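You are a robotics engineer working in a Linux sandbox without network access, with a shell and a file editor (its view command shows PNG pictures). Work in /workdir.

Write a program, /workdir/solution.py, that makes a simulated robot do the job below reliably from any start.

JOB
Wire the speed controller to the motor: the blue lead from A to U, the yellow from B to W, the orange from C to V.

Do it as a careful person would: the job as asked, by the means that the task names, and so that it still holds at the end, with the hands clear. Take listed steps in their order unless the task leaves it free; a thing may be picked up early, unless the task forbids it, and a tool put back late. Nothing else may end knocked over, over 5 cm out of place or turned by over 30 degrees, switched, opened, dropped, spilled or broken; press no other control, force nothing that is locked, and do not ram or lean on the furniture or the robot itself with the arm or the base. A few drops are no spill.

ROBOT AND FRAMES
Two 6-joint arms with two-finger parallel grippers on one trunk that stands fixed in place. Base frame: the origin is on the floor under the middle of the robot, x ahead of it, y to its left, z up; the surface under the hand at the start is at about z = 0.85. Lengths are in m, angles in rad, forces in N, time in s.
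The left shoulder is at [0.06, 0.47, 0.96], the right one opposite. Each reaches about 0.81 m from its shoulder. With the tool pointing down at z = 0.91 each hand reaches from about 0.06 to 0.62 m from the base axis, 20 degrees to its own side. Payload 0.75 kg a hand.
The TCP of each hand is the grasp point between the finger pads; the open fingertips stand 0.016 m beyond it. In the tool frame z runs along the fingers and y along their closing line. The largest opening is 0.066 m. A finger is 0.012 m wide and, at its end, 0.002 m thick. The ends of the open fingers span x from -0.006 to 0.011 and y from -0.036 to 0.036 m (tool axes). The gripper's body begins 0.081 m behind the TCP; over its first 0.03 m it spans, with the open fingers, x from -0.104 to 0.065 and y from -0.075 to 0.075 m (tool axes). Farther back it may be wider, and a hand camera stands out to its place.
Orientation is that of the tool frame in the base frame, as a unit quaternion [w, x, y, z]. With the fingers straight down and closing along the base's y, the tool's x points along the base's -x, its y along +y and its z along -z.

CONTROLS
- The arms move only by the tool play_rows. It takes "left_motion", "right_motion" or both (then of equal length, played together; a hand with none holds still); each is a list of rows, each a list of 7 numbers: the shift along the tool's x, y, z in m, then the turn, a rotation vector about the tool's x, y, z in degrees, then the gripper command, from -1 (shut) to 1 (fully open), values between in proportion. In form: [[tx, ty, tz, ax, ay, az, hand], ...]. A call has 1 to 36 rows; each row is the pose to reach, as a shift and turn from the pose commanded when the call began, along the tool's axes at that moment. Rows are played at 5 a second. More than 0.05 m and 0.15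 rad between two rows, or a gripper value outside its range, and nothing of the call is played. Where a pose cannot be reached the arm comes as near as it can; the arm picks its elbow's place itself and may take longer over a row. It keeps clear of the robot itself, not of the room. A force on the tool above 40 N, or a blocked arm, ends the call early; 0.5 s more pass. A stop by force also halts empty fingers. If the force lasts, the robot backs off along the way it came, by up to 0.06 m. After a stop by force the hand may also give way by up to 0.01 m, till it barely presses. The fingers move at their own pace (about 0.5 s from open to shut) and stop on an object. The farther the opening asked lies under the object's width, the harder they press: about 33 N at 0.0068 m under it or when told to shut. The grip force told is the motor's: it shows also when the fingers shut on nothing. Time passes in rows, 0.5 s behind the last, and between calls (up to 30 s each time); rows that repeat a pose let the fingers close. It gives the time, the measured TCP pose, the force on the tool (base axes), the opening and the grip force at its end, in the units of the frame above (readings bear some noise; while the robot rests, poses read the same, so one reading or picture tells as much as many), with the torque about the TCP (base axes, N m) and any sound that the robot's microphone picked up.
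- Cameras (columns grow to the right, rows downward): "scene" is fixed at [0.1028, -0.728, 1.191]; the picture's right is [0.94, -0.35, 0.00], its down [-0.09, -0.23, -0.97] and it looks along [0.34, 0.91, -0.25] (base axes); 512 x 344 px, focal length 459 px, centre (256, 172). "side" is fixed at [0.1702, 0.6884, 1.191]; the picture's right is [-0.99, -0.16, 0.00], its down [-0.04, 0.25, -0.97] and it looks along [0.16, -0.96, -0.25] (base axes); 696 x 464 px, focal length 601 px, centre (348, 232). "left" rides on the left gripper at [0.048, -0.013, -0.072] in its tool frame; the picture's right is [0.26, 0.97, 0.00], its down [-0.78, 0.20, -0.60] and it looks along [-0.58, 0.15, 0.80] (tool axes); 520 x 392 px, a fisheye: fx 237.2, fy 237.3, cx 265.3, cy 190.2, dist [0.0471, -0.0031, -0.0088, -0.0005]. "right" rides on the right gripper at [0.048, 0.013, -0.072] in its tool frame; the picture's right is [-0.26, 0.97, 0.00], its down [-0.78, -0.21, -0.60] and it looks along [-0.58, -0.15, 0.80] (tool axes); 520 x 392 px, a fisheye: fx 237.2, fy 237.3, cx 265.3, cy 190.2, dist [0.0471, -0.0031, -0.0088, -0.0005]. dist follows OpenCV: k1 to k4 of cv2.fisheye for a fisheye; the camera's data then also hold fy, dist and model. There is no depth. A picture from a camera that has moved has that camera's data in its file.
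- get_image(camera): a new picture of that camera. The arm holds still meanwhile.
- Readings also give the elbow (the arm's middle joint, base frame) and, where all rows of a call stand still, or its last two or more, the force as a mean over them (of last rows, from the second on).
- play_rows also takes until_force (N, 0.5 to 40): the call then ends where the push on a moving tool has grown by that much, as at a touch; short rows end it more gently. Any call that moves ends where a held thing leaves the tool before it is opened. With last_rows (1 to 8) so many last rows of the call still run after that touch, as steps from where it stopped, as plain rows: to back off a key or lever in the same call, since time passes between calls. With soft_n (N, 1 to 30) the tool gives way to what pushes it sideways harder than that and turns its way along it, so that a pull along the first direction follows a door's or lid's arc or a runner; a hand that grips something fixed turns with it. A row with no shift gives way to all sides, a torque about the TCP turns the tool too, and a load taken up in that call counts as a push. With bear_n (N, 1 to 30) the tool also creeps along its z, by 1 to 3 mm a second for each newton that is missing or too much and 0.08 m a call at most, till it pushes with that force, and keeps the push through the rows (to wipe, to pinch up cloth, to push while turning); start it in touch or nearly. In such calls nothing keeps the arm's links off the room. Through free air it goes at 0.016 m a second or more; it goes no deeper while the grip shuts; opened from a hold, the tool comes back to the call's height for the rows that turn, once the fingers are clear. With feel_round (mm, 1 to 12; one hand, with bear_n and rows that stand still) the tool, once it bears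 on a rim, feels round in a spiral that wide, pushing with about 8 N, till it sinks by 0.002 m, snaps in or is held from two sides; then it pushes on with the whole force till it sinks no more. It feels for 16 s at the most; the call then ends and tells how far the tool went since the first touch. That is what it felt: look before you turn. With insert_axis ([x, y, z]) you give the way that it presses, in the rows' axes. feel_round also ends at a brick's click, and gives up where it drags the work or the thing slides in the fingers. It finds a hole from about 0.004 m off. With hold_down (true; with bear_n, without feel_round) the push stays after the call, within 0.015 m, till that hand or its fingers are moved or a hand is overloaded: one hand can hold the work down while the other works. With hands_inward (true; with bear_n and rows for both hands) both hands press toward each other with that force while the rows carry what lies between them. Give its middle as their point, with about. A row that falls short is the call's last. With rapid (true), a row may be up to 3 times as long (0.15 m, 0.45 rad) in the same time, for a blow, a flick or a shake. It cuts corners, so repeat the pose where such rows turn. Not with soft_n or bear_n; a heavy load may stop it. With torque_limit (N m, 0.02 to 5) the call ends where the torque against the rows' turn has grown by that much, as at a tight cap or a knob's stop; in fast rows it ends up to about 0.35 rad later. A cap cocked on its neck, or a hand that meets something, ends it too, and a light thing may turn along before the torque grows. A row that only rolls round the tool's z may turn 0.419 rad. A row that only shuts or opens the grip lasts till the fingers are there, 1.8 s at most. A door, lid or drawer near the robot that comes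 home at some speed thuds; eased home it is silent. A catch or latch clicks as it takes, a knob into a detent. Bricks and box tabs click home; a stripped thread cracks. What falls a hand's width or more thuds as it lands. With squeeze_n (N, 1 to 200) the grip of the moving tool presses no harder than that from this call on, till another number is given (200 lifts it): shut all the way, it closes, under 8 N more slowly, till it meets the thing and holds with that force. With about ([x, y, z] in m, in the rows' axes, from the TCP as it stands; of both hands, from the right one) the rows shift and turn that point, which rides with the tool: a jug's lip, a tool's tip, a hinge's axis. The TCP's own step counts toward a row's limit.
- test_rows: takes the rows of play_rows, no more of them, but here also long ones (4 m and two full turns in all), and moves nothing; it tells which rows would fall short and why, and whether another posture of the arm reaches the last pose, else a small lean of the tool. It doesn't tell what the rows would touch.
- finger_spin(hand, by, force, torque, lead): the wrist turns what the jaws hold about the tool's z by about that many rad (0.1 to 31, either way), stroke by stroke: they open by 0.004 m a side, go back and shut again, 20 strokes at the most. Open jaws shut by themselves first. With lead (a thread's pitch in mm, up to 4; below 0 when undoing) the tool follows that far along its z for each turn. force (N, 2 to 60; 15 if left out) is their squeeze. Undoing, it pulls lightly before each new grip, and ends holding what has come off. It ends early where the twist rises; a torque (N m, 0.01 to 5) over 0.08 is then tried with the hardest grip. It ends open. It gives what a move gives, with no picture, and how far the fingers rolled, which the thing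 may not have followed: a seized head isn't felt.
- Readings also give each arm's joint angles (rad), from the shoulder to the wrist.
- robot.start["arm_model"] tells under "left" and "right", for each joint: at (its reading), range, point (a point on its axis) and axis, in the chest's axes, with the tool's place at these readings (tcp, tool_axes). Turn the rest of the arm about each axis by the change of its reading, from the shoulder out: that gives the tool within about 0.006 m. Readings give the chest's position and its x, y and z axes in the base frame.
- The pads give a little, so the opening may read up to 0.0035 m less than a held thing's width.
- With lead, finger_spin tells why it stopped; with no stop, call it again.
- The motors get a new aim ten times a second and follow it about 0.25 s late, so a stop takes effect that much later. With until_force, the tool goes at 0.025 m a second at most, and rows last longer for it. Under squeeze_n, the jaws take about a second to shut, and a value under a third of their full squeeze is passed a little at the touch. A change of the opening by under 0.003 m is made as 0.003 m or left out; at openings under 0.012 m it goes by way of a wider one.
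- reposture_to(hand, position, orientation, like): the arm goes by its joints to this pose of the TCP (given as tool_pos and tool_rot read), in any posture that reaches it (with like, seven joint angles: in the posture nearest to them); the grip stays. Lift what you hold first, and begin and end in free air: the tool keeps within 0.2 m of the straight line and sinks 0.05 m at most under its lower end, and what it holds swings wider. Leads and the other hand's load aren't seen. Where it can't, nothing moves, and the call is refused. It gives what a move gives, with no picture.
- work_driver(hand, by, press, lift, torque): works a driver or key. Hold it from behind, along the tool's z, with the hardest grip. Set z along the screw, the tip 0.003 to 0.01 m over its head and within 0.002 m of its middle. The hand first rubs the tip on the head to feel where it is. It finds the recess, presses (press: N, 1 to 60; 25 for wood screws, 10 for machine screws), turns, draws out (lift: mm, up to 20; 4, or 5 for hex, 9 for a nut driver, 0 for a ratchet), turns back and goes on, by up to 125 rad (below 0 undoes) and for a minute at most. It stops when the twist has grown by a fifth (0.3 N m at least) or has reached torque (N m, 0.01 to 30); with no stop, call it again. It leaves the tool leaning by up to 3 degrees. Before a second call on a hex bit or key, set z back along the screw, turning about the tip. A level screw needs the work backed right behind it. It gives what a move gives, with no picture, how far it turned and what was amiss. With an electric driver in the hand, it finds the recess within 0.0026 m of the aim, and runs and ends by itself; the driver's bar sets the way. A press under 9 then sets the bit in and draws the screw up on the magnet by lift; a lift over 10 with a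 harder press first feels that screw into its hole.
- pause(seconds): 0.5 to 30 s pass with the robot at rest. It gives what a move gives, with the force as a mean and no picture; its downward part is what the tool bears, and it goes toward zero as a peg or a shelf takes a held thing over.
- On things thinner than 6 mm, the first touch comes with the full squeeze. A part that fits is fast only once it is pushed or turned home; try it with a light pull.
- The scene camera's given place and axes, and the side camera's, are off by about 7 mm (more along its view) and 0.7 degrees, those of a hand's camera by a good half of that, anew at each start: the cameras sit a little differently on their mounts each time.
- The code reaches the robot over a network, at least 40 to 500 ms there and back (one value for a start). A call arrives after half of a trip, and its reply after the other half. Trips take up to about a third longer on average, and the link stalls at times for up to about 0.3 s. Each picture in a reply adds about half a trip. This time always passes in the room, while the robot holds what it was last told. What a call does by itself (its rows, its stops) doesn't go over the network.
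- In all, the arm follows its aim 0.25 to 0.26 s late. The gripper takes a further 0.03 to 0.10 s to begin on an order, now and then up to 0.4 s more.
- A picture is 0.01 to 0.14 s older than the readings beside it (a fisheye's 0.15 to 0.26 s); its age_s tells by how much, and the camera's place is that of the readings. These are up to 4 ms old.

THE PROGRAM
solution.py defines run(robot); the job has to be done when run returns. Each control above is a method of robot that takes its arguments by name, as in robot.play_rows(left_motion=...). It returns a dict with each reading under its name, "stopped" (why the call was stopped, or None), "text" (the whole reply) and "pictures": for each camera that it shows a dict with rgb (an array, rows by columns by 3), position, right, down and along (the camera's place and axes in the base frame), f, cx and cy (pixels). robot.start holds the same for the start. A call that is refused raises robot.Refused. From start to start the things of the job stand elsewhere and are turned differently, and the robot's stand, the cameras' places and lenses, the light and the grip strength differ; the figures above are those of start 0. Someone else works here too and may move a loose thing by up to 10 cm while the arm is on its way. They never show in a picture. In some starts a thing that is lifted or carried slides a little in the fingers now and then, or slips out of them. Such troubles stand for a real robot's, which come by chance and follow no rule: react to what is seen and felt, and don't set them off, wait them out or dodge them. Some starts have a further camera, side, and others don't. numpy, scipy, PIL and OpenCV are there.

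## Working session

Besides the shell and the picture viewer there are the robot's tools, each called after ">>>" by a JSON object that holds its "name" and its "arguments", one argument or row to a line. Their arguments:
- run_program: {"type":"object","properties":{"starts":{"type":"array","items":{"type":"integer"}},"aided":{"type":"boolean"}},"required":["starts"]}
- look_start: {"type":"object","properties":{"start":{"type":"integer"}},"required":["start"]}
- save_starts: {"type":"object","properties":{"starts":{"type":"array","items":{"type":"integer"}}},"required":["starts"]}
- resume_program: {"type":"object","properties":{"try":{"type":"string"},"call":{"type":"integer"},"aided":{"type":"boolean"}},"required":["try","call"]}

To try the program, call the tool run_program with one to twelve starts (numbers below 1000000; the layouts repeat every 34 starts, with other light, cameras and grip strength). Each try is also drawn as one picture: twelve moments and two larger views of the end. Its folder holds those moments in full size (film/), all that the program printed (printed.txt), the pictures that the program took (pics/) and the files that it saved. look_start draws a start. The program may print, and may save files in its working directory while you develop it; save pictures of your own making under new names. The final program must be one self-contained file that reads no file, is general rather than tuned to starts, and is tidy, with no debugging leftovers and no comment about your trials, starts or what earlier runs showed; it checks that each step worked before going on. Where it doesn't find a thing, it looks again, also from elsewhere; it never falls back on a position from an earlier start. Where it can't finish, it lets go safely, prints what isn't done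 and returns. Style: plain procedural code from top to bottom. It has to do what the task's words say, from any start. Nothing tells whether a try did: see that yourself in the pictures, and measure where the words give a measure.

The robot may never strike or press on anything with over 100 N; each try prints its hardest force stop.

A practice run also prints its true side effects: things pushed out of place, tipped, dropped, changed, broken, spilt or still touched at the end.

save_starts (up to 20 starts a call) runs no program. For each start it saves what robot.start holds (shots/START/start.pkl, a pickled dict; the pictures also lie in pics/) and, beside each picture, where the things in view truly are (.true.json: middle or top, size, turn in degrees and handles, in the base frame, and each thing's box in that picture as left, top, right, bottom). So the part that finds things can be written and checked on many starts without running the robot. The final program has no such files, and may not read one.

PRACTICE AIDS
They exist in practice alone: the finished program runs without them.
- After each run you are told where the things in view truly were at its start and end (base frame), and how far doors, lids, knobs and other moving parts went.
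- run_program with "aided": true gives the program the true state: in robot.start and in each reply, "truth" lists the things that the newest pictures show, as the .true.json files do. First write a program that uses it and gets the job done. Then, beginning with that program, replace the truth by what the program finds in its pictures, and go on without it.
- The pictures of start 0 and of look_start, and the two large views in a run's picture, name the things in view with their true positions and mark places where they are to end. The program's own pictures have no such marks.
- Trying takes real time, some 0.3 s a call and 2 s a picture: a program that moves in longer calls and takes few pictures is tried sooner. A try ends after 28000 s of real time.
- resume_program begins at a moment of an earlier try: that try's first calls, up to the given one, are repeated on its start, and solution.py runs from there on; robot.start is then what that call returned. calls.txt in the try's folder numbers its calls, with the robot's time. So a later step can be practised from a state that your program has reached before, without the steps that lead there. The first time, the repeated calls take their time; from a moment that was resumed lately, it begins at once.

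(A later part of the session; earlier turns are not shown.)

>>> {"name": "run_program", "arguments": {
  "starts": [2017,93,76,50,36,7001,8012,9020],
  "aided": true
}}

```text
start 2017: the program ran to its end; ended at 852 s after 359 calls; force stops 0; side effects: none; picture: runs/027_start2017/film.png
truly, at the start (base frame, m): yellow lead middle [0.257, 0.176, 0.853]; yellow plug middle [0.326, 0.238, 0.856], turned -80.0 degrees; yellow plug middle [0.343, 0.143, 0.856], turned -80.0 degrees; orange lead middle [0.257, 0.038, 0.853]; orange plug middle [0.348, 0.056, 0.856], turned -110.0 degrees; orange plug middle [0.315, -0.034, 0.856], turned -110.0 degrees; blue lead middle [0.197, -0.131, 0.852]; blue plug middle [0.272, -0.077, 0.856], turned -85.0 degrees; blue plug middle [0.279, -0.173, 0.856], turned -85.0 degrees; motor test stand middle [0.432, 0.008, 0.883], turned -92.0 degrees; receiver switch middle [0.513, -0.046, 0.873], slid to 0.0 (shut 0.0, open 0.01); cover screw middle [0.488, 0.387, 0.854], turned 3.0 degrees; cover screw middle [0.499, 0.388, 0.854], turned 3.0 degrees; servo test board middle [0.545, -0.09, 0.872], turned -84.0 degrees; cover screw middle [0.511, 0.388, 0.854], turned 3.0 degrees; servo arm middle [0.577, -0.132, 0.899], turned to -0.0 degrees (shut -50.0, open 50.0)
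truly, at the end (base frame, m): yellow lead middle [0.337, -0.005, 0.877]; yellow plug middle [0.394, 0.095, 0.882], turned -92.0 degrees; yellow plug middle [0.386, -0.112, 0.882], turned -93.0 degrees; orange lead middle [0.316, -0.005, 0.877]; orange plug middle [0.393, 0.06, 0.882], turned -93.0 degrees; orange plug middle [0.387, -0.076, 0.882], turned -92.0 degrees; blue lead middle [0.326, 0.048, 0.87]; blue plug middle [0.395, 0.131, 0.882], turned -92.0 degrees; blue plug middle [0.389, -0.04, 0.882], turned -93.0 degrees; cover screw middle [0.488, 0.387, 0.854], turned 3.0 degrees; cover screw middle [0.499, 0.388, 0.854], turned 3.0 degrees; cover screw middle [0.511, 0.388, 0.854], turned 3.0 degrees; cover screw middle [0.523, 0.389, 0.854], turned 3.0 degrees; spares tray middle [0.54, 0.415, 0.857], turned -87.0 degrees; new battery lead middle [0.548, 0.432, 0.854]; new charge port middle [0.587, 0.387, 0.86], turned -87.0 degrees
truly, parts that move: receiver switch slides from 0 (shut) to 10 (open) mm: 0 at the start, 0 to 0 on the way, 0 at the end; servo arm turns from -50 (shut) to 50 (open) degrees: -0 at the start, -0 to -0 on the way, -0 at the end; tester button slides from 0 (shut) to 3 (open) mm: -0 at the start, -0 to -0 on the way, -0 at the end
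All three leads are plugged in.

start 93: the program ran to its end; ended at 675 s after 343 calls; force stops 0; side effects: none; picture: runs/027_start93/film.png
truly, at the start (base frame, m): yellow lead middle [0.334, 0.207, 0.853]; yellow plug middle [0.392, 0.279, 0.856], turned -71.0 degrees; yellow plug middle [0.424, 0.189, 0.856], turned -70.0 degrees; orange lead middle [0.348, 0.04, 0.853]; orange plug middle [0.407, 0.11, 0.856], turned -72.0 degrees; orange plug middle [0.437, 0.02, 0.856], turned -70.0 degrees; blue lead middle [0.346, -0.033, 0.854]; blue plug middle [0.439, -0.037, 0.856], turned -124.0 degrees; blue plug middle [0.385, -0.117, 0.856], turned -124.0 degrees; motor test stand middle [0.535, 0.048, 0.883], turned -89.0 degrees; cover screw middle [0.587, 0.437, 0.854], turned 3.0 degrees; cover screw middle [0.599, 0.438, 0.854], turned 3.0 degrees; cover screw middle [0.611, 0.438, 0.854], turned 3.0 degrees; cover screw middle [0.623, 0.439, 0.854], turned 3.0 degrees; receiver switch middle [0.613, 0.004, 0.873], slid to 0.0 (shut 0.0, open 0.01); spares tray middle [0.64, 0.465, 0.857], turned -87.0 degrees
truly, at the end (base frame, m): yellow lead middle [0.443, 0.031, 0.875]; yellow plug middle [0.492, 0.133, 0.882], turned -89.0 degrees; yellow plug middle [0.495, -0.074, 0.882], turned -90.0 degrees; orange lead middle [0.439, 0.02, 0.874]; orange plug middle [0.493, 0.097, 0.882], turned 91.0 degrees; orange plug middle [0.494, -0.039, 0.882], turned 91.0 degrees; blue lead middle [0.432, 0.08, 0.871]; blue plug middle [0.492, 0.169, 0.882], turned -89.0 degrees; blue plug middle [0.494, -0.003, 0.882], turned -89.0 degrees; cover screw middle [0.587, 0.437, 0.854], turned 3.0 degrees; cover screw middle [0.599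, 0.438, 0.854], turned 3.0 degrees; cover screw middle [0.611, 0.438, 0.854], turned 3.0 degrees; motor test stand middle [0.535, 0.048, 0.883], turned -89.0 degrees; cover screw middle [0.623, 0.439, 0.854], turned 3.0 degrees; spares tray middle [0.64, 0.465, 0.857], turned -87.0 degrees
truly, parts that move: receiver switch slides from 0 (shut) to 10 (open) mm: 0 at the start, 0 to 0 on the way, 0 at the end; servo arm turns from -50 (shut) to 50 (open) degrees: -0 at the start, -0 to -0 on the way, -0 at the end; tester button slides from 0 (shut) to 3 (open) mm: -0 at the start, -0 to -0 on the way, -0 at the end
All three leads are plugged in.

start 76: the program ran to its end; ended at 755 s after 351 calls; force stops 0; side effects: none; picture: runs/027_start76/film.png
truly, at the start (base frame, m): yellow lead middle [0.389, 0.276, 0.853]; yellow plug middle [0.475, 0.31, 0.856], turned -99.0 degrees; yellow plug middle [0.459, 0.216, 0.856], turned -99.0 degrees; orange lead middle [0.307, 0.118, 0.853]; orange plug middle [0.38, 0.174, 0.856], turned -84.0 degrees; orange plug middle [0.39, 0.078, 0.856], turned -84.0 degrees; blue lead middle [0.299, -0.091, 0.853]; blue plug middle [0.389, -0.071, 0.856], turned -109.0 degrees; blue plug middle [0.358, -0.162, 0.856], turned -109.0 degrees; motor test stand middle [0.477, 0.008, 0.883], turned -91.0 degrees; receiver switch middle [0.563, -0.046, 0.873], slid to 0.0 (shut 0.0, open 0.01); servo test board middle [0.595, -0.09, 0.872], turned -84.0 degrees; servo arm middle [0.627, -0.132, 0.899], turned to -0.0 degrees (shut -50.0, open 50.0)
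truly, at the end (base frame, m): yellow lead middle [0.369, -0.042, 0.88]; yellow plug middle [0.408, 0.066, 0.882], turned -84.0 degrees; yellow plug middle [0.426, -0.141, 0.882], turned -85.0 degrees; orange lead middle [0.366, -0.099, 0.88]; orange plug middle [0.353, -0.011, 0.856], turned -109.0 degrees; orange plug middle [0.423, -0.105, 0.882], turned 95.0 degrees; blue lead middle [0.356, -0.002, 0.872]; blue plug middle [0.404, 0.102, 0.882], turned -84.0 degrees; blue plug middle [0.42, -0.069, 0.882], turned -85.0 degrees; spares tray middle [0.59, 0.415, 0.857], turned -87.0 degrees; new battery lead middle [0.598, 0.432, 0.854]; new charge port middle [0.637, 0.387, 0.86], turned -87.0 degrees; new board plug middle [0.629, 0.421, 0.855], turned -90.0 degrees; new battery plug middle [0.626, 0.448, 0.856], turned -90.0 degrees; motor test stand middle [0.457, -0.016, 0.883], turned -85.0 degrees; servo arm middle [0.627, -0.132, 0.899], turned to -0.0 degrees (shut -50.0, open 50.0)
truly, parts that move: receiver switch slides from 0 (shut) to 10 (open) mm: 0 at the start, 0 to 0 on the way, 0 at the end; servo arm turns from -50 (shut) to 50 (open) degrees: -0 at the start, -0 to -0 on the way, -0 at the end; tester button slides from 0 (shut) to 3 (open) mm: -0 at the start, -0 to -0 on the way, -0 at the end
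Not done: orange in C

start 50: the program ran to its end; ended at 871 s after 389 calls; force stops 0; side effects: none; picture: runs/027_start50/film.png
truly, at the start (base frame, m): yellow lead middle [0.332, 0.097, 0.853]; yellow plug middle [0.388, 0.171, 0.856], turned -68.0 degrees; yellow plug middle [0.423, 0.081, 0.856], turned -69.0 degrees; orange lead middle [0.375, 0.168, 0.853]; orange plug middle [0.45, 0.222, 0.856], turned -86.0 degrees; orange plug middle [0.457, 0.126, 0.856], turned -86.0 degrees; blue lead middle [0.354, -0.064, 0.853]; blue plug middle [0.431, -0.013, 0.856], turned -88.0 degrees; blue plug middle [0.435, -0.109, 0.856], turned -88.0 degrees; motor test stand middle [0.534, 0.092, 0.883], turned -90.0 degrees; receiver switch middle [0.613, 0.004, 0.873], slid to 0.0 (shut 0.0, open 0.01); servo test board middle [0.645, -0.04, 0.872], turned -84.0 degrees; servo arm middle [0.677, -0.082, 0.899], turned to -0.0 degrees (shut -50.0, open 50.0)
truly, at the end (base frame, m): yellow lead middle [0.442, 0.076, 0.877]; yellow plug middle [0.495, 0.178, 0.882], turned -90.0 degrees; yellow plug middle [0.492, -0.029, 0.882], turned -92.0 degrees; orange lead middle [0.419, 0.076, 0.877]; orange plug middle [0.493, 0.143, 0.882], turned -91.0 degrees; orange plug middle [0.492, 0.007, 0.882], turned -91.0 degrees; blue lead middle [0.43, 0.13, 0.87]; blue plug middle [0.496, 0.215, 0.882], turned -91.0 degrees; blue plug middle [0.493, 0.043, 0.882], turned -91.0 degrees; motor test stand middle [0.536, 0.092, 0.883], turned -91.0 degrees; spares tray middle [0.64, 0.465, 0.857], turned -87.0 degrees
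truly, parts that move: receiver switch slides from 0 (shut) to 10 (open) mm: 0 at the start, 0 to 0 on the way, 0 at the end; servo arm turns from -50 (shut) to 50 (open) degrees: -0 at the start, -0 to -0 on the way, -0 at the end; tester button slides from 0 (shut) to 3 (open) mm: -0 at the start, -0 to -0 on the way, -0 at the end
All three leads are plugged in.

start 36: the program ran to its end; ended at 798 s after 366 calls; force stops 0; side effects: none; picture: runs/027_start36/film.png
truly, at the start (base frame, m): yellow lead middle [0.348, 0.212, 0.853]; yellow plug middle [0.408, 0.281, 0.856], turned -73.0 degrees; yellow plug middle [0.437, 0.189, 0.856], turned -73.0 degrees; orange lead middle [0.333, 0.087, 0.853]; orange plug middle [0.407, 0.142, 0.856], turned -85.0 degrees; orange plug middle [0.416, 0.047, 0.856], turned -85.0 degrees; blue lead middle [0.362, -0.056, 0.853]; blue plug middle [0.439, -0.004, 0.856], turned -87.0 degrees; blue plug middle [0.444, -0.1, 0.856], turned -87.0 degrees; motor test stand middle [0.529, 0.078, 0.883], turned -92.0 degrees; receiver switch middle [0.613, 0.004, 0.873], slid to 0.0 (shut 0.0, open 0.01); servo test board middle [0.645, -0.04, 0.872], turned -84.0 degrees; spares tray middle [0.64, 0.465, 0.857], turned -87.0 degrees
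truly, at the end (base frame, m): yellow lead middle [0.435, 0.064, 0.877]; yellow plug middle [0.49, 0.165, 0.882], turned -91.0 degrees; yellow plug middle [0.483, -0.042, 0.882], turned -93.0 degrees; orange lead middle [0.413, 0.065, 0.877]; orange plug middle [0.489, 0.129, 0.882], turned -92.0 degrees; orange plug middle [0.485, -0.007, 0.882], turned -92.0 degrees; blue lead middle [0.423, 0.118, 0.87]; blue plug middle [0.492, 0.201, 0.882], turned -92.0 degrees; blue plug middle [0.486, 0.03, 0.882], turned -92.0 degrees; motor test stand middle [0.529, 0.078, 0.883], turned -92.0 degrees; spares tray middle [0.64, 0.465, 0.857], turned -87.0 degrees; new battery lead middle [0.648, 0.482, 0.854]; new charge port middle [0.687, 0.437, 0.86], turned -87.0 degrees
truly, parts that move: receiver switch slides from 0 (shut) to 10 (open) mm: 0 at the start, 0 to 0 on the way, 0 at the end; servo arm turns from -50 (shut) to 50 (open) degrees: -0 at the start, -0 to -0 on the way, -0 at the end; tester button slides from 0 (shut) to 3 (open) mm: -0 at the start, -0 to -0 on the way, -0 at the end
All three leads are plugged in.

start 7001: the program ran to its end; ended at 640 s after 340 calls; force stops 0; side effects: none; picture: runs/027_start7001/film.png
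truly, at the start (base frame, m): yellow lead middle [0.269, 0.172, 0.853]; yellow plug middle [0.332, 0.24, 0.856], turned -75.0 degrees; yellow plug middle [0.358, 0.147, 0.856], turned -75.0 degrees; orange lead middle [0.256, 0.014, 0.853]; orange plug middle [0.32, 0.08, 0.856], turned -75.0 degrees; orange plug middle [0.344, -0.013, 0.856], turned -75.0 degrees; blue lead middle [0.248, -0.12, 0.853]; blue plug middle [0.331, -0.081, 0.856], turned -96.0 degrees; blue plug middle [0.321, -0.177, 0.856], turned -96.0 degrees; motor test stand middle [0.437, 0.035, 0.883], turned -90.0 degrees; receiver switch middle [0.513, -0.046, 0.873], slid to 0.0 (shut 0.0, open 0.01); servo test board middle [0.545, -0.09, 0.872], turned -84.0 degrees; servo arm middle [0.577, -0.132, 0.899], turned to -0.0 degrees (shut -50.0, open 50.0); spares tray middle [0.54, 0.415, 0.857], turned -87.0 degrees; new charge port middle [0.587, 0.387, 0.86], turned -87.0 degrees; new battery lead middle [0.548, 0.432, 0.854]
truly, at the end (base frame, m): yellow lead middle [0.343, 0.017, 0.876]; yellow plug middle [0.395, 0.121, 0.882], turned -89.0 degrees; yellow plug middle [0.395, -0.087, 0.882], turned -91.0 degrees; orange lead middle [0.321, 0.017, 0.876]; orange plug middle [0.394, 0.085, 0.882], turned -90.0 degrees; orange plug middle [0.395, -0.051, 0.882], turned -90.0 degrees; blue lead middle [0.333, 0.071, 0.868]; blue plug middle [0.394, 0.157, 0.882], turned -90.0 degrees; blue plug middle [0.395, -0.015, 0.882], turned -90.0 degrees; spares tray middle [0.54, 0.415, 0.857], turned -87.0 degrees; new battery lead middle [0.548, 0.432, 0.854]; new charge port middle [0.587, 0.387, 0.86], turned -87.0 degrees; motor test stand middle [0.437, 0.035, 0.883], turned -90.0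 degrees; new battery plug middle [0.576, 0.448, 0.856], turned -90.0 degrees; servo arm middle [0.577, -0.132, 0.899], turned to -0.0 degrees (shut -50.0, open 50.0); servo test board middle [0.545, -0.09, 0.872], turned -84.0 degrees
truly, parts that move: receiver switch slides from 0 (shut) to 10 (open) mm: 0 at the start, 0 to 0 on the way, 0 at the end; servo arm turns from -50 (shut) to 50 (open) degrees: -0 at the start, -0 to -0 on the way, -0 at the end; tester button slides from 0 (shut) to 3 (open) mm: -0 at the start, -0 to -0 on the way, -0 at the end
All three leads are plugged in.

start 8012: the program ran to its end; ended at 784 s after 371 calls; force stops 0; side effects: none; picture: runs/027_start8012/film.png
truly, at the start (base frame, m): yellow lead middle [0.233, 0.089, 0.854]; yellow plug middle [0.312, 0.135, 0.856], turned -90.0 degrees; yellow plug middle [0.313, 0.043, 0.856], turned -91.0 degrees; orange lead middle [0.26, 0.116, 0.853]; orange plug middle [0.335, 0.17, 0.856], turned -85.0 degrees; orange plug middle [0.343, 0.074, 0.856], turned -86.0 degrees; blue lead middle [0.243, -0.106, 0.853]; blue plug middle [0.32, -0.055, 0.856], turned -88.0 degrees; blue plug middle [0.324, -0.151, 0.856], turned -88.0 degrees; motor test stand middle [0.438, 0.074, 0.883], turned -88.0 degrees; receiver switch middle [0.513, -0.046, 0.873], slid to 0.0 (shut 0.0, open 0.01); cover screw middle [0.487, 0.387, 0.854], turned 3.0 degrees; servo test board middle [0.545, -0.09, 0.872], turned -84.0 degrees; servo arm middle [0.577, -0.132, 0.899], turned to -0.0 degrees (shut -50.0, open 50.0); spares tray middle [0.54, 0.415, 0.857], turned -87.0 degrees; new charge port middle [0.587, 0.387, 0.86], turned -87.0 degrees
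truly, at the end (base frame, m): yellow lead middle [0.314, 0.034, 0.875]; yellow plug middle [0.335, 0.146, 0.882], turned -75.0 degrees; yellow plug middle [0.387, -0.055, 0.882], turned -76.0 degrees; orange lead middle [0.28, 0.116, 0.872]; orange plug middle [0.335, 0.151, 0.856], turned 2.0 degrees; orange plug middle [0.344, 0.111, 0.882], turned -76.0 degrees; blue lead middle [0.288, 0.094, 0.867]; blue plug middle [0.326, 0.181, 0.882], turned -76.0 degrees; blue plug middle [0.369, 0.014, 0.882], turned -76.0 degrees; motor test stand middle [0.397, 0.073, 0.883], turned -76.0 degrees; spares tray middle [0.54, 0.415, 0.857], turned -87.0 degrees; new battery lead middle [0.548, 0.432, 0.854]; new charge port middle [0.587, 0.387, 0.86], turned -87.0 degrees; new battery plug middle [0.576, 0.448, 0.856], turned -90.0 degrees; servo arm middle [0.577, -0.132, 0.899], turned to -0.0 degrees (shut -50.0, open 50.0); servo test board middle [0.545, -0.09, 0.872], turned -84.0 degrees
truly, parts that move: receiver switch slides from 0 (shut) to 10 (open) mm: 0 at the start, 0 to 0 on the way, 0 at the end; servo arm turns from -50 (shut) to 50 (open) degrees: -0 at the start, -0 to -0 on the way, -0 at the end; tester button slides from 0 (shut) to 3 (open) mm: -0 at the start, -0 to -0 on the way, -0 at the end
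Not done: orange in V

start 9020: the program ran to its end; ended at 587 s after 315 calls; force stops 0; side effects: none; picture: runs/027_start9020/film.png
truly, at the start (base frame, m): yellow lead middle [0.265, 0.193, 0.853]; yellow plug middle [0.355, 0.211, 0.856], turned -110.0 degrees; yellow plug middle [0.322, 0.121, 0.856], turned -110.0 degrees; orange lead middle [0.262, 0.0, 0.853]; orange plug middle [0.32, 0.071, 0.856], turned -71.0 degrees; orange plug middle [0.352, -0.02, 0.856], turned -71.0 degrees; blue lead middle [0.268, -0.177, 0.853]; blue plug middle [0.351, -0.137, 0.856], turned -96.0 degrees; blue plug middle [0.341, -0.233, 0.856], turned -96.0 degrees; motor test stand middle [0.437, -0.015, 0.883], turned -90.0 degrees; receiver switch middle [0.513, -0.096, 0.873], slid to 0.0 (shut 0.0, open 0.01); servo arm middle [0.577, -0.182, 0.899], turned to -0.0 degrees (shut -50.0, open 50.0); servo test board middle [0.545, -0.14, 0.872], turned -84.0 degrees; cover screw middle [0.487, 0.337, 0.854], turned 3.0 degrees; tester button middle [0.667, -0.037, 0.89], slid to -0.0 (shut 0.0, open 0.003)
truly, at the end (base frame, m): yellow lead middle [0.343, -0.033, 0.876]; yellow plug middle [0.395, 0.071, 0.882], turned -89.0 degrees; yellow plug middle [0.395, -0.137, 0.882], turned -91.0 degrees; orange lead middle [0.32, -0.033, 0.875]; orange plug middle [0.394, 0.035, 0.882], turned -90.0 degrees; orange plug middle [0.395, -0.101, 0.882], turned -90.0 degrees; blue lead middle [0.33, 0.021, 0.869]; blue plug middle [0.395, 0.107, 0.882], turned -90.0 degrees; blue plug middle [0.395, -0.065, 0.882], turned -90.0 degrees; spares tray middle [0.54, 0.365, 0.857], turned -87.0 degrees; new battery lead middle [0.548, 0.382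, 0.854]; new battery plug middle [0.576, 0.398, 0.856], turned -90.0 degrees; new charge port middle [0.587, 0.337, 0.86], turned -87.0 degrees; servo arm middle [0.577, -0.182, 0.899], turned to -0.0 degrees (shut -50.0, open 50.0); servo test board middle [0.545, -0.14, 0.872], turned -84.0 degrees; receiver switch middle [0.513, -0.096, 0.873], slid to 0.0 (shut 0.0, open 0.01)
truly, parts that move: receiver switch slides from 0 (shut) to 10 (open) mm: 0 at the start, 0 to 0 on the way, 0 at the end; servo arm turns from -50 (shut) to 50 (open) degrees: -0 at the start, -0 to -0 on the way, -0 at the end; tester button slides from 0 (shut) to 3 (open) mm: -0 at the start, -0 to -0 on the way, -0 at the end
All three leads are plugged in.
```

```bash
cd /workdir && ls runs | tail -12 && python3 br.py 027_start76 2>&1 | head -150
```

```text
026_start42
026_start5075
026_start59
026_start83
027_start2017
027_start36
027_start50
027_start7001
027_start76
027_start8012
027_start9020
027_start93
027_start76 |p8 l(-44,-85,-18) >(-63,-7) |p14 r(-77,-177,-40) U ~-2 +1 |p26 l(-45,11,-7) A ~-2 +2 |p37 l(24,210,-5) >(-129,20) |p44 l(-114,177,28) B ~-2 +2 |p56 r(-126,-4,-43) W ~-2 +2 |p69 {DRAW OUT (-17,12,6 -15d)} {shut on 0.007} |p75 r(-109,57,23) V ~-2 +1 |p87 {DRAW OUT (-63,33,5 55d)} {refind failed 0.003 0.29} {slid 0.73>0.88 -5mm} {shut on 0.0026} |p95 {DRAW OUT (-86,21,6 77d)} {slid 0.71>0.98 4mm} {shut on 0.0026} {STAND JUMP [-24.4 -22.6 101.9]} |p103 orange (-55,-112,7 -160d) EXTRA VIEWS 6 {DRAW OUT (-55,-112,7 -160d)} {drawn False} {NOTHING TO TRY} |p109 orange (-55,-113,7 -160d) EXTRA VIEWS 6 {DRAW OUT (-55,-113,7 -160d)} {drawn False} {NOTHING TO TRY} |p115 END 755s real 1692 cpu 124
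```

```bash
cd /workdir && cat src/i_wiring.py && cat br.py
```

```text
# ------------------------------------------------------------------ wiring

# Where a hand looks down from, in the stand's frame; the later places serve when a plug isn't found.
OUTLOOKS = ((-0.115, 0.11, 0.26), (-0.17, 0.115, 0.19), (-0.06, 0.24, 0.24))
SEATED = variances(0.004, 0.0005, 0.0005, 1e-4, 0.02, 0.02)
FLUSH, UNLATCHED, DEEPEST_RUN_UP, TRIES = 0.0022, 0.0042, 0.04, 14


def look_down(cell, outlook):
    """The views of both hands from this place on their own sides."""
    arms = sorted(cell["arms"], key=lambda arm: arm["side"] * (tool_pose(cell, arm)[1, 3] - stand_pose(cell)[1, 3]))
    poses = [frame(np.multiply(outlook, (1, arm["side"], 1)), hand_axes(-0.12 * arm["side"], 0, -0.15 * arm["side"]))
             for arm in arms]
    return [look_from(cell, arm, stand_pose(cell) @ pose) for arm, pose in zip(arms, poses)]


def survey(cell):
    """Views of the stand and the bench before it, or None if the stand isn't found."""
    for _ in range(2):
        unsettle_stand(cell, 0.001, 0.005)
        views = look_down(cell, OUTLOOKS[0])
        if all(view["fit"] > GOOD_FIT for view in views):
            return views
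        if not find_stand(cell):
            break
    return None


def seat_gap(view, colour, name):
    """How far a plug of this colour stands out of this socket: inf if there is none, nan if the view doesn't tell."""
    seated = view["stand"] @ frame(SOCKETS[name])
    poses = np.array([seated @ frame(shift) for shift in lattice(range(0, -12, -1), range(-3, 4))])
    scores = plug_scores(view, colour, poses)
    if not view["fit"] or hidden_share(view, seated) > 0.35:
        return np.nan
    if scores.max() < 0.2:
        return np.inf
    pose, share = fit_plug(view, colour, poses[scores.argmax()], SEATED)
    return -offset(seated, pose)[0] if scores.max() > 0.5 and share > 0.55 else np.nan


def check_sockets(cell, views):
    """Checks each socket, from close by if it doesn't look as believed; gives the gaps of plugs that need a shove."""
    sticking = {}
    for colour, names in LEADS.items():
        for name in names:
            arm, snapped = inserter(cell, name), name in cell["plugged"]
            allowed = UNLATCHED if name in cell["checked"] else FLUSH
            gap = seat_gap(min(views, key=lambda view: apart(view["eye"], in_socket(cell, name, 0))), colour, name)
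            if gap > allowed if snapped else gap < np.inf:
                stand_aside(cell, other_arm(cell, arm))
                over = shifted(at_socket(cell, name, 0.005, inverse(grip_on(TILTS[0])), -0.2 * arm["side"]), 0.065 * Z)
                gap = seat_gap(look_from(cell, arm, over), colour, name)
                if gap < FLUSH:
                    cell["checked"].add(name)
            if gap > UNLATCHED:
                cell["plugged"].pop(name, None)
            elif gap < FLUSH:
                cell["plugged"][name] = colour
            if (allowed if name in cell["plugged"] else FLUSH) < gap < np.inf:
                sticking[name] = gap
    return sticking


def loose_plugs(cell, views, colour, least):
    """The lead's plugs that lie on the bench, seen with at least this quality, from left to right."""
    found, to_stand = [], inverse(stand_pose(cell))
    for view in views:
        pixel = lambda pose: project(view, carry(inverse(view["eye"]) @ pose, -BODY / 2 * X))
        seated = [pixel(view["stand"] @ frame(SOCKETS[name])) for name in LEADS[colour] if name in cell["plugged"]]
        for plug, quality in lying_plugs(view, colour):
            x, y, _ = carry(to_stand, plug[:3, 3])
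            on_bench = -0.28 < x < (0 if abs(y) < 0.15 else 0.18) and -0.36 < y < 0.45
            if quality > least and on_bench and all(np.linalg.norm(pixel(plug) - other) > 20 for other in seated):
                found.append((quality - 0.5 * apart(view["eye"], plug), plug))
    plugs = []
    for _, plug in sorted(found, key=lambda item: -item[0]):
        if all(np.linalg.norm(carry(plug, -BODY / 2 * X) - carry(other, -BODY / 2 * X)) > 0.014 for other in plugs):
            plugs.append(plug)
    return sorted(plugs[:len(open_sockets(cell, colour))], key=lambda plug: -(to_stand @ plug)[1, 3])


def find_plugs(cell, views, colour):
    """The lead's loose plugs; looks from other places too until all of them are seen clearly."""
    for outlook in OUTLOOKS[1:]:
        plugs = loose_plugs(cell, views, colour, 0.58)
        if len(plugs) == len(open_sockets(cell, colour)):
            return plugs
        views += look_down(cell, outlook)
    return loose_plugs(cell, views, colour, 0.28)


def relay(cell, views, colour, name, plug, partner):
    """Lays a plug where the hand that serves its socket can take it; tells whether either hand could try."""
    options = []
    for arm in cell["arms"]:
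        grip = choose_grip(cell, arm, plug, TILTS + (0.05,))
        choice = grip and choose_place(cell, views, colour, name, plug, partner, arm, grip)
        if choice and (apart(plug, choice[1]) > 0.02 or abs(offset(plug, choice[1])[5]) > 0.5):
            options.append((*choice, arm, grip))
    if options:
        _, place, arm, grip = min(options, key=lambda option: option[0])
        if pick(cell, arm, colour, plug, grip):
            set_down(cell, arm, place @ grip_on(*grip))
    return bool(options)


def upset(cell, name, partner):
    """How far a plug that goes to this socket would drag its loose partner along or pass it by."""
    socket = in_socket(cell, name, 0.02)
    passing = 0.02 + inserter(cell, name)["side"] * (inverse(socket) @ partner)[1, 3]
    return max(apart(socket, partner) - SPAN, 3 * passing)


def next_step(cell, views, colour):
    """Does the next thing that this lead's loose plugs need; tells whether there was anything that could be tried."""
    names, plugs = open_sockets(cell, colour), find_plugs(cell, views, colour)
    if len(plugs) == 1:
        names = [min(names, key=lambda name: apart(in_socket(cell, name, 0), plugs[0]))]
    ends = {name: in_socket(cell, name, 0) for name in cell["plugged"]} | dict(zip(names, plugs))
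    partner = lambda name: ends.get(LEADS[colour].replace(name, ""))
    if any(run_up(cell, plug) > DEEPEST_RUN_UP and draw_out(cell, colour, plug) for plug in plugs):
        return True
    ready, misplaced = {}, []
    for name, plug in zip(names, plugs):
        plan = plan_insertion(cell, name)
        grip = plan and choose_grip(cell, inserter(cell, name), plug, plan[:1])
        if grip:
            ready[name] = grip, plan
        elif plan:
            misplaced.append(name)
    if len(ready) == 2 and min(upset(cell, name, partner(name)) for name in ready) > 0.03:
        misplaced.append(max(names, key=lambda name: apart(in_socket(cell, name, 0), ends[name])))
    for name in misplaced:
        if cell["misses"] > 1 and draw_out(cell, colour, ends[name]):
            return True
        if relay(cell, views, colour, name, ends[name], partner(name)):
            return True
        if name not in ready and draw_out(cell, colour, ends[name]):
            return True
    if not ready:
        return False
    trouble = lambda name: max(upset(cell, name, partner(name)), 0) + 0.3 * run_up(cell, partner(name))
    name = min(ready, key=trouble) if len(ready) == 2 else next(iter(ready))
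    arm, (grip, plan) = inserter(cell, name), ready[name]
    if not (cell["misses"] > 1 and draw_out(cell, colour, ends[name])) and pick(cell, arm, colour, ends[name], grip):
        insert(cell, arm, colour, name, *plan[1:])
    return True


def wire(cell):
    """Works on the leads in their order, with a fresh look before every step, until all are in or out of tries."""
    tries = dict.fromkeys(LEADS, TRIES)
    while (views := survey(cell)) is not None:
        sticking = check_sockets(cell, views)
        unfinished = [colour for colour in LEADS if open_sockets(cell, colour) or set(LEADS[colour]) & set(sticking)]
        colour = next((colour for colour in unfinished if tries[colour] > 0), None)
        if colour is None:
            return True
        tries[colour] -= 1
        name = next((name for name in LEADS[colour] if name in sticking), None)
        plan = name and plan_insertion(cell, name)
        if plan:
            shove(cell, name, colour, sticking[name], plan)
        elif name or not next_step(cell, views, colour):
            tries[colour] -= TRIES // 2
    return False


def run(robot):
    cell = new_cell(robot)
    for arm in cell["arms"]:
        calibrate_camera(cell, arm)
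    if not (find_stand(cell) and wire(cell)):
        print("The test stand can't be found.")
    for arm in cell["arms"]:
        stand_aside(cell, arm)
    missing = [f"{colour} in {name}" for colour in LEADS for name in open_sockets(cell, colour)]
    print("Not done: " + ", ".join(missing) if missing else "All three leads are plugged in.")
"""brief trace: br.py RUNPREFIX"""
import sys,glob,re
for d in sorted(glob.glob('runs/'+sys.argv[1]+'*'),key=lambda d:int(d.split('start')[-1])):
    out=[]
    try: lines=open(d+'/trace.txt').read().split('\n')
    except OSError: print(d,'no trace'); continue
    for l in lines:
        m=re.match(r'\[(\d+) (p-?\d+) (\d+)s\] *(.*)',l)
        if not m:
            if l.strip() and not l.startswith('  '): out.append(l[:100])
            continue
        c,p,t,s=m.groups(); s=re.sub(' +',' ',s)
        if s.startswith(('camera','find_stand True','press True','drawn True')): continue
        if s.startswith('SURVEY'): out.append('|'+p+(' '+s.split(']',1)[1] if s.split(']',1)[1].strip() else ''))
        elif s.startswith(('blue','yellow','orange')): out+=[s] if 'EXTRA' in s or '(' not in s else []
        elif s.startswith('pick'): out.append(re.sub(r'pick (.) \((-?\d+),(-?\d+),-?\d+ (-?\d+)d\).*run-up (\d+)',r'\1(\2,\3,\4)',s))
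        elif s.startswith('insert'): out.append(s.split()[1])
        elif s.startswith('set down'): out.append(re.sub(r'set down \((-?\d+),(-?\d+).*',r'>(\1,\2)',s))
        elif s.startswith('tip'): out.append('~')
        elif s.startswith('push'):
            F=re.findall(r'F(-?\d+)',s); out.append(('+' if 'True' in s else '-')+str(len(F)))
        elif s=='seated': pass
        elif s.startswith('real'): out.append('END '+t+'s '+s)
        else: out.append('{'+s[:90]+'}')
    print(d[5:],' '.join(out).replace('~ ','~'))
```

```bash
cd /workdir && python3 br.py 027_start8012; echo; cat runs/027_start76/trace.txt | cut -c1-220 | tail -80
```

```text
027_start8012 |p8 l(-79,-127,-0) >(-115,33) |p14 r(-130,-115,-37) U ~-2 +1 |p26 l(-111,49,33) A ~-2 +2 |p37 l(-87,91,10) B ~-2 -3 {NOT SEATED} {gap B 2.5 close} |p49  {'B': np.float64(0.002513750307991114)} {SHOVE B} {shut on 0.0064} +1 |p55 r(-85,-34,-32) W ~-2 +1 |p69 {DRAW OUT (-51,55,8 -27d)} {shut on 0.0017} |p74 {DRAW OUT (-35,114,8 40d)} {shut on 0.0017} {unreg l 0.18/104 s0} {unreg r 0.35/91 s0} {STAND JUMP [-34.4 -11.4 220.5]} {gap A nan } |p86 {DRAW OUT (-22,90,7 -42d)} {slid 0.46>0.71 -1mm} {slid 0.00>0.40 3mm} {refind failed 0.003 0.4} {slid 0.08>0.31 -2mm} {refind failed 0.003 0.31} {shut on 0.0029} |p92 orange (-83,116,7 -113d) (-39,91,7 156d) EXTRA VIEWS 6 {DRAW OUT (-39,91,7 156d)} {drawn False} l(-83,116,-113) C ~-2 {pitched 0.96 0.0106 pitch 0.12} +1 |p108 orange (-6,98,5 77d) EXTRA VIEWS 6 {DRAW OUT (-6,98,5 77d)} {drawn False} {NOTHING TO TRY} |p114 orange (-6,98,5 78d) EXTRA VIEWS 6 {DRAW OUT (-6,98,5 78d)} {drawn False} {NOTHING TO TRY} |p120 END 784s real 1833 cpu 147

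[42 p14 78s] SURVEY  stand [443.3  13.3  -0.7]
[42 p14 78s]    blue (-67,-8,7 6d) (-77,-177,7 -40d)
[42 p14 78s]   pick r (-77,-177,7 -40d) (0.26, 0.0) run-up 0
[55 p19 101s]   insert U 0.22 (0.04, -1.3, 0.44, 0.0)
[62 p21 118s]       press True [ 9.3 -3.4 28.5] [12.8 39.1 60.2]
[66 p23 126s]       tip [ 3.  -0.1 -0.4] [ 4.1  0.7 -0.2] sh 0.56 85 [-9.7 -9.8  2. ]
[68 p23 135s]       push False 5.4F-7,-3,-3 8.3F-13,-3,-3 helper [ 0.  -0.1  0. ]
[70 p24 140s]       push True 5.0F-15,-2,-4 helper [-0.  -0.1  0. ]
[76 p24 151s]     seated
[80 p26 159s] SURVEY U stand [445.3   3.7 -10.6]
[80 p26 159s]    blue (-45,11,7 -7d)
[80 p26 159s]   pick l (-45,11,7 -7d) (0.26, 0.0) run-up 0
[90 p30 177s]   insert A -0.22 (0.04, 1.3, 0.6, 0.0)
[97 p32 194s]       press True [ 8.6  4.4 28. ] [12.3 39.9 58.8]
[101 p34 201s]       tip [3.7 0.7 0.7] [ 4.1  0.5 -0.3] sh 0.96 57 [-9.4  8.1  1. ]
[103 p34 211s]       push False 3.3F-7,0,-7 4.9F-12,2,-4 helper [-0.   0.1  0. ]
[106 p35 220s]       push True 1.7F-17,2,-4 5.9F-19,3,-5 helper [ 0.   0.  -0.1]
[112 p35 232s]     seated
[116 p37 240s] SURVEY UA stand [445.7   5.6 -11.7]
[116 p37 240s]    yellow (28,304,5 -7d) (24,210,6 -5d)
[116 p37 240s]   pick l (24,210,6 -5d) (0.26, 0.0) run-up 0
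[129 p42 262s]   set down (-129,20,6 1d)
[137 p44 280s] SURVEY UA stand [446.2   4.9 -19.9]
[137 p44 280s]    yellow (-114,177,6 28d) (-129,20,8 -1d)
[137 p44 280s]   pick l (-114,177,6 28d) (0.26, 0.0) run-up 0
[150 p49 302s]   insert B -0.35 (0.04, 1.3, 0.6, 0.26)
[157 p51 320s]       press True [11.   5.3 25.4] [11.1 40.6 60.1]
[161 p53 327s]       tip [ 0.1 -0.   0.1] [ 0.8  0.5 -1.3] sh 0.96 73 [-13.1  10.4   5.1]
[163 p53 336s]       push False 3.7F-7,1,-2 8.3F-6,-4,-7 helper [-0.4  0.3  0.1]
[166 p54 345s]       push True 1.6F-15,0,-4 6.1F-16,-2,-6 helper [ 0.2 -0.1 -0.1]
[172 p54 356s]     seated
[176 p56 364s] SURVEY UAB stand [445.5   7.8 -11.9]
[176 p56 364s]    yellow (-126,-4,7 -43d)
[176 p56 364s]   pick r (-126,-4,7 -43d) (0.26, 0.0) run-up 0
[192 p62 392s]   insert W 0.22 (-0.04, -1.3, 0.6, 0.0)
[199 p64 411s]       press True [ 7.2 -2.5 26.3] [ 12.4 -40.4  59.5]
[203 p66 419s]       tip [ 1.2  2.4 -0.1] [0.4 0.6 1.4] sh 0.60 54 [-7.4 -4.8 -2.4]
[205 p66 428s]       push False 6.1F-1,3,-9 9.7F-4,5,-12 helper [-0.2 -0.2 -0. ]
[208 p67 437s]       push True 3.4F-9,5,-12 6.4F-13,2,-10 helper [ 0.   0.1 -0.1]
[214 p67 449s]     seated
[218 p69 458s] SURVEY UABW stand [443.1   5.7 -13.9]
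[218 p69 458s]    orange (-56,73,5 137d) (-17,12,6 -15d)
[218 p69 458s]   DRAW OUT (-17,12,6 -15d)
[229 p73 485s]       shut on 0.007
[232 p73 492s]   drawn True
[237 p75 501s] SURVEY UABW stand [444.2   6.1 -13.7]
[237 p75 501s]    orange (-73,62,6 92d) (-109,57,8 23d)
[237 p75 501s]   pick r (-109,57,8 23d) (0.26, 0.0) run-up 8
[250 p80 524s]   insert V 0.35 (-0.04, -1.3, 0.6, -0.26)
[257 p82 541s]       press True [12.6 -7.7 30.2] [ 12.3 -39.9  62.8]
[261 p84 549s]       tip [3.9 0.6 0.8] [-43.8   0.9  -0.2] sh 0.67 94 [-7.2 -6.   1. ]
[263 p84 558s]       push False 5.5F-6,0,-4 8.6F-12,-1,-5 helper [-0.  -0.1 -0. ]
[265 p85 563s]       push True 4.2F-13,1,-6 helper [-0.  0. -0.]
[271 p85 574s]     seated
[275 p87 582s] SURVEY UABWV stand [441.3   5.3 -18.7]
[275 p87 582s]    orange (-63,33,5 55d)
[275 p87 582s]   DRAW OUT (-63,33,5 55d)
[285 p91 603s]       refind failed 0.003 0.29
[288 p92 607s]       slid 0.73>0.88 -5mm
[292 p93 614s]       shut on 0.0026
[295 p93 621s]   drawn True
[300 p95 632s] SURVEY UABWV stand [440.1   8.2  -9.3]
[300 p95 632s]    orange (-86,21,6 77d)
[300 p95 632s]   DRAW OUT (-86,21,6 77d)
[307 p98 649s]       slid 0.71>0.98 4mm
[317 p101 667s]       shut on 0.0026
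[320 p101 674s]   drawn True
[323 p102 679s]       STAND JUMP [-24.4 -22.6 101.9]
[325 p103 684s] SURVEY UABWV stand [414.9 -17.4  87.1]
[333 p107 705s]    orange (-55,-112,7 -160d) EXTRA VIEWS 6
[333 p107 705s]   DRAW OUT (-55,-112,7 -160d)
[333 p107 705s]   drawn False
[333 p107 705s] NOTHING TO TRY
[337 p109 716s] SURVEY UABWV stand [416.7 -18.9  85.7]
[345 p113 736s]    orange (-55,-113,7 -160d) EXTRA VIEWS 6
[345 p113 736s]   DRAW OUT (-55,-113,7 -160d)
[345 p113 736s]   drawn False
[345 p113 736s] NOTHING TO TRY
[349 p115 747s] SURVEY UABWV stand [417.3 -19.3  84.9]
[351 p115 755s] real 1692 cpu 124
```

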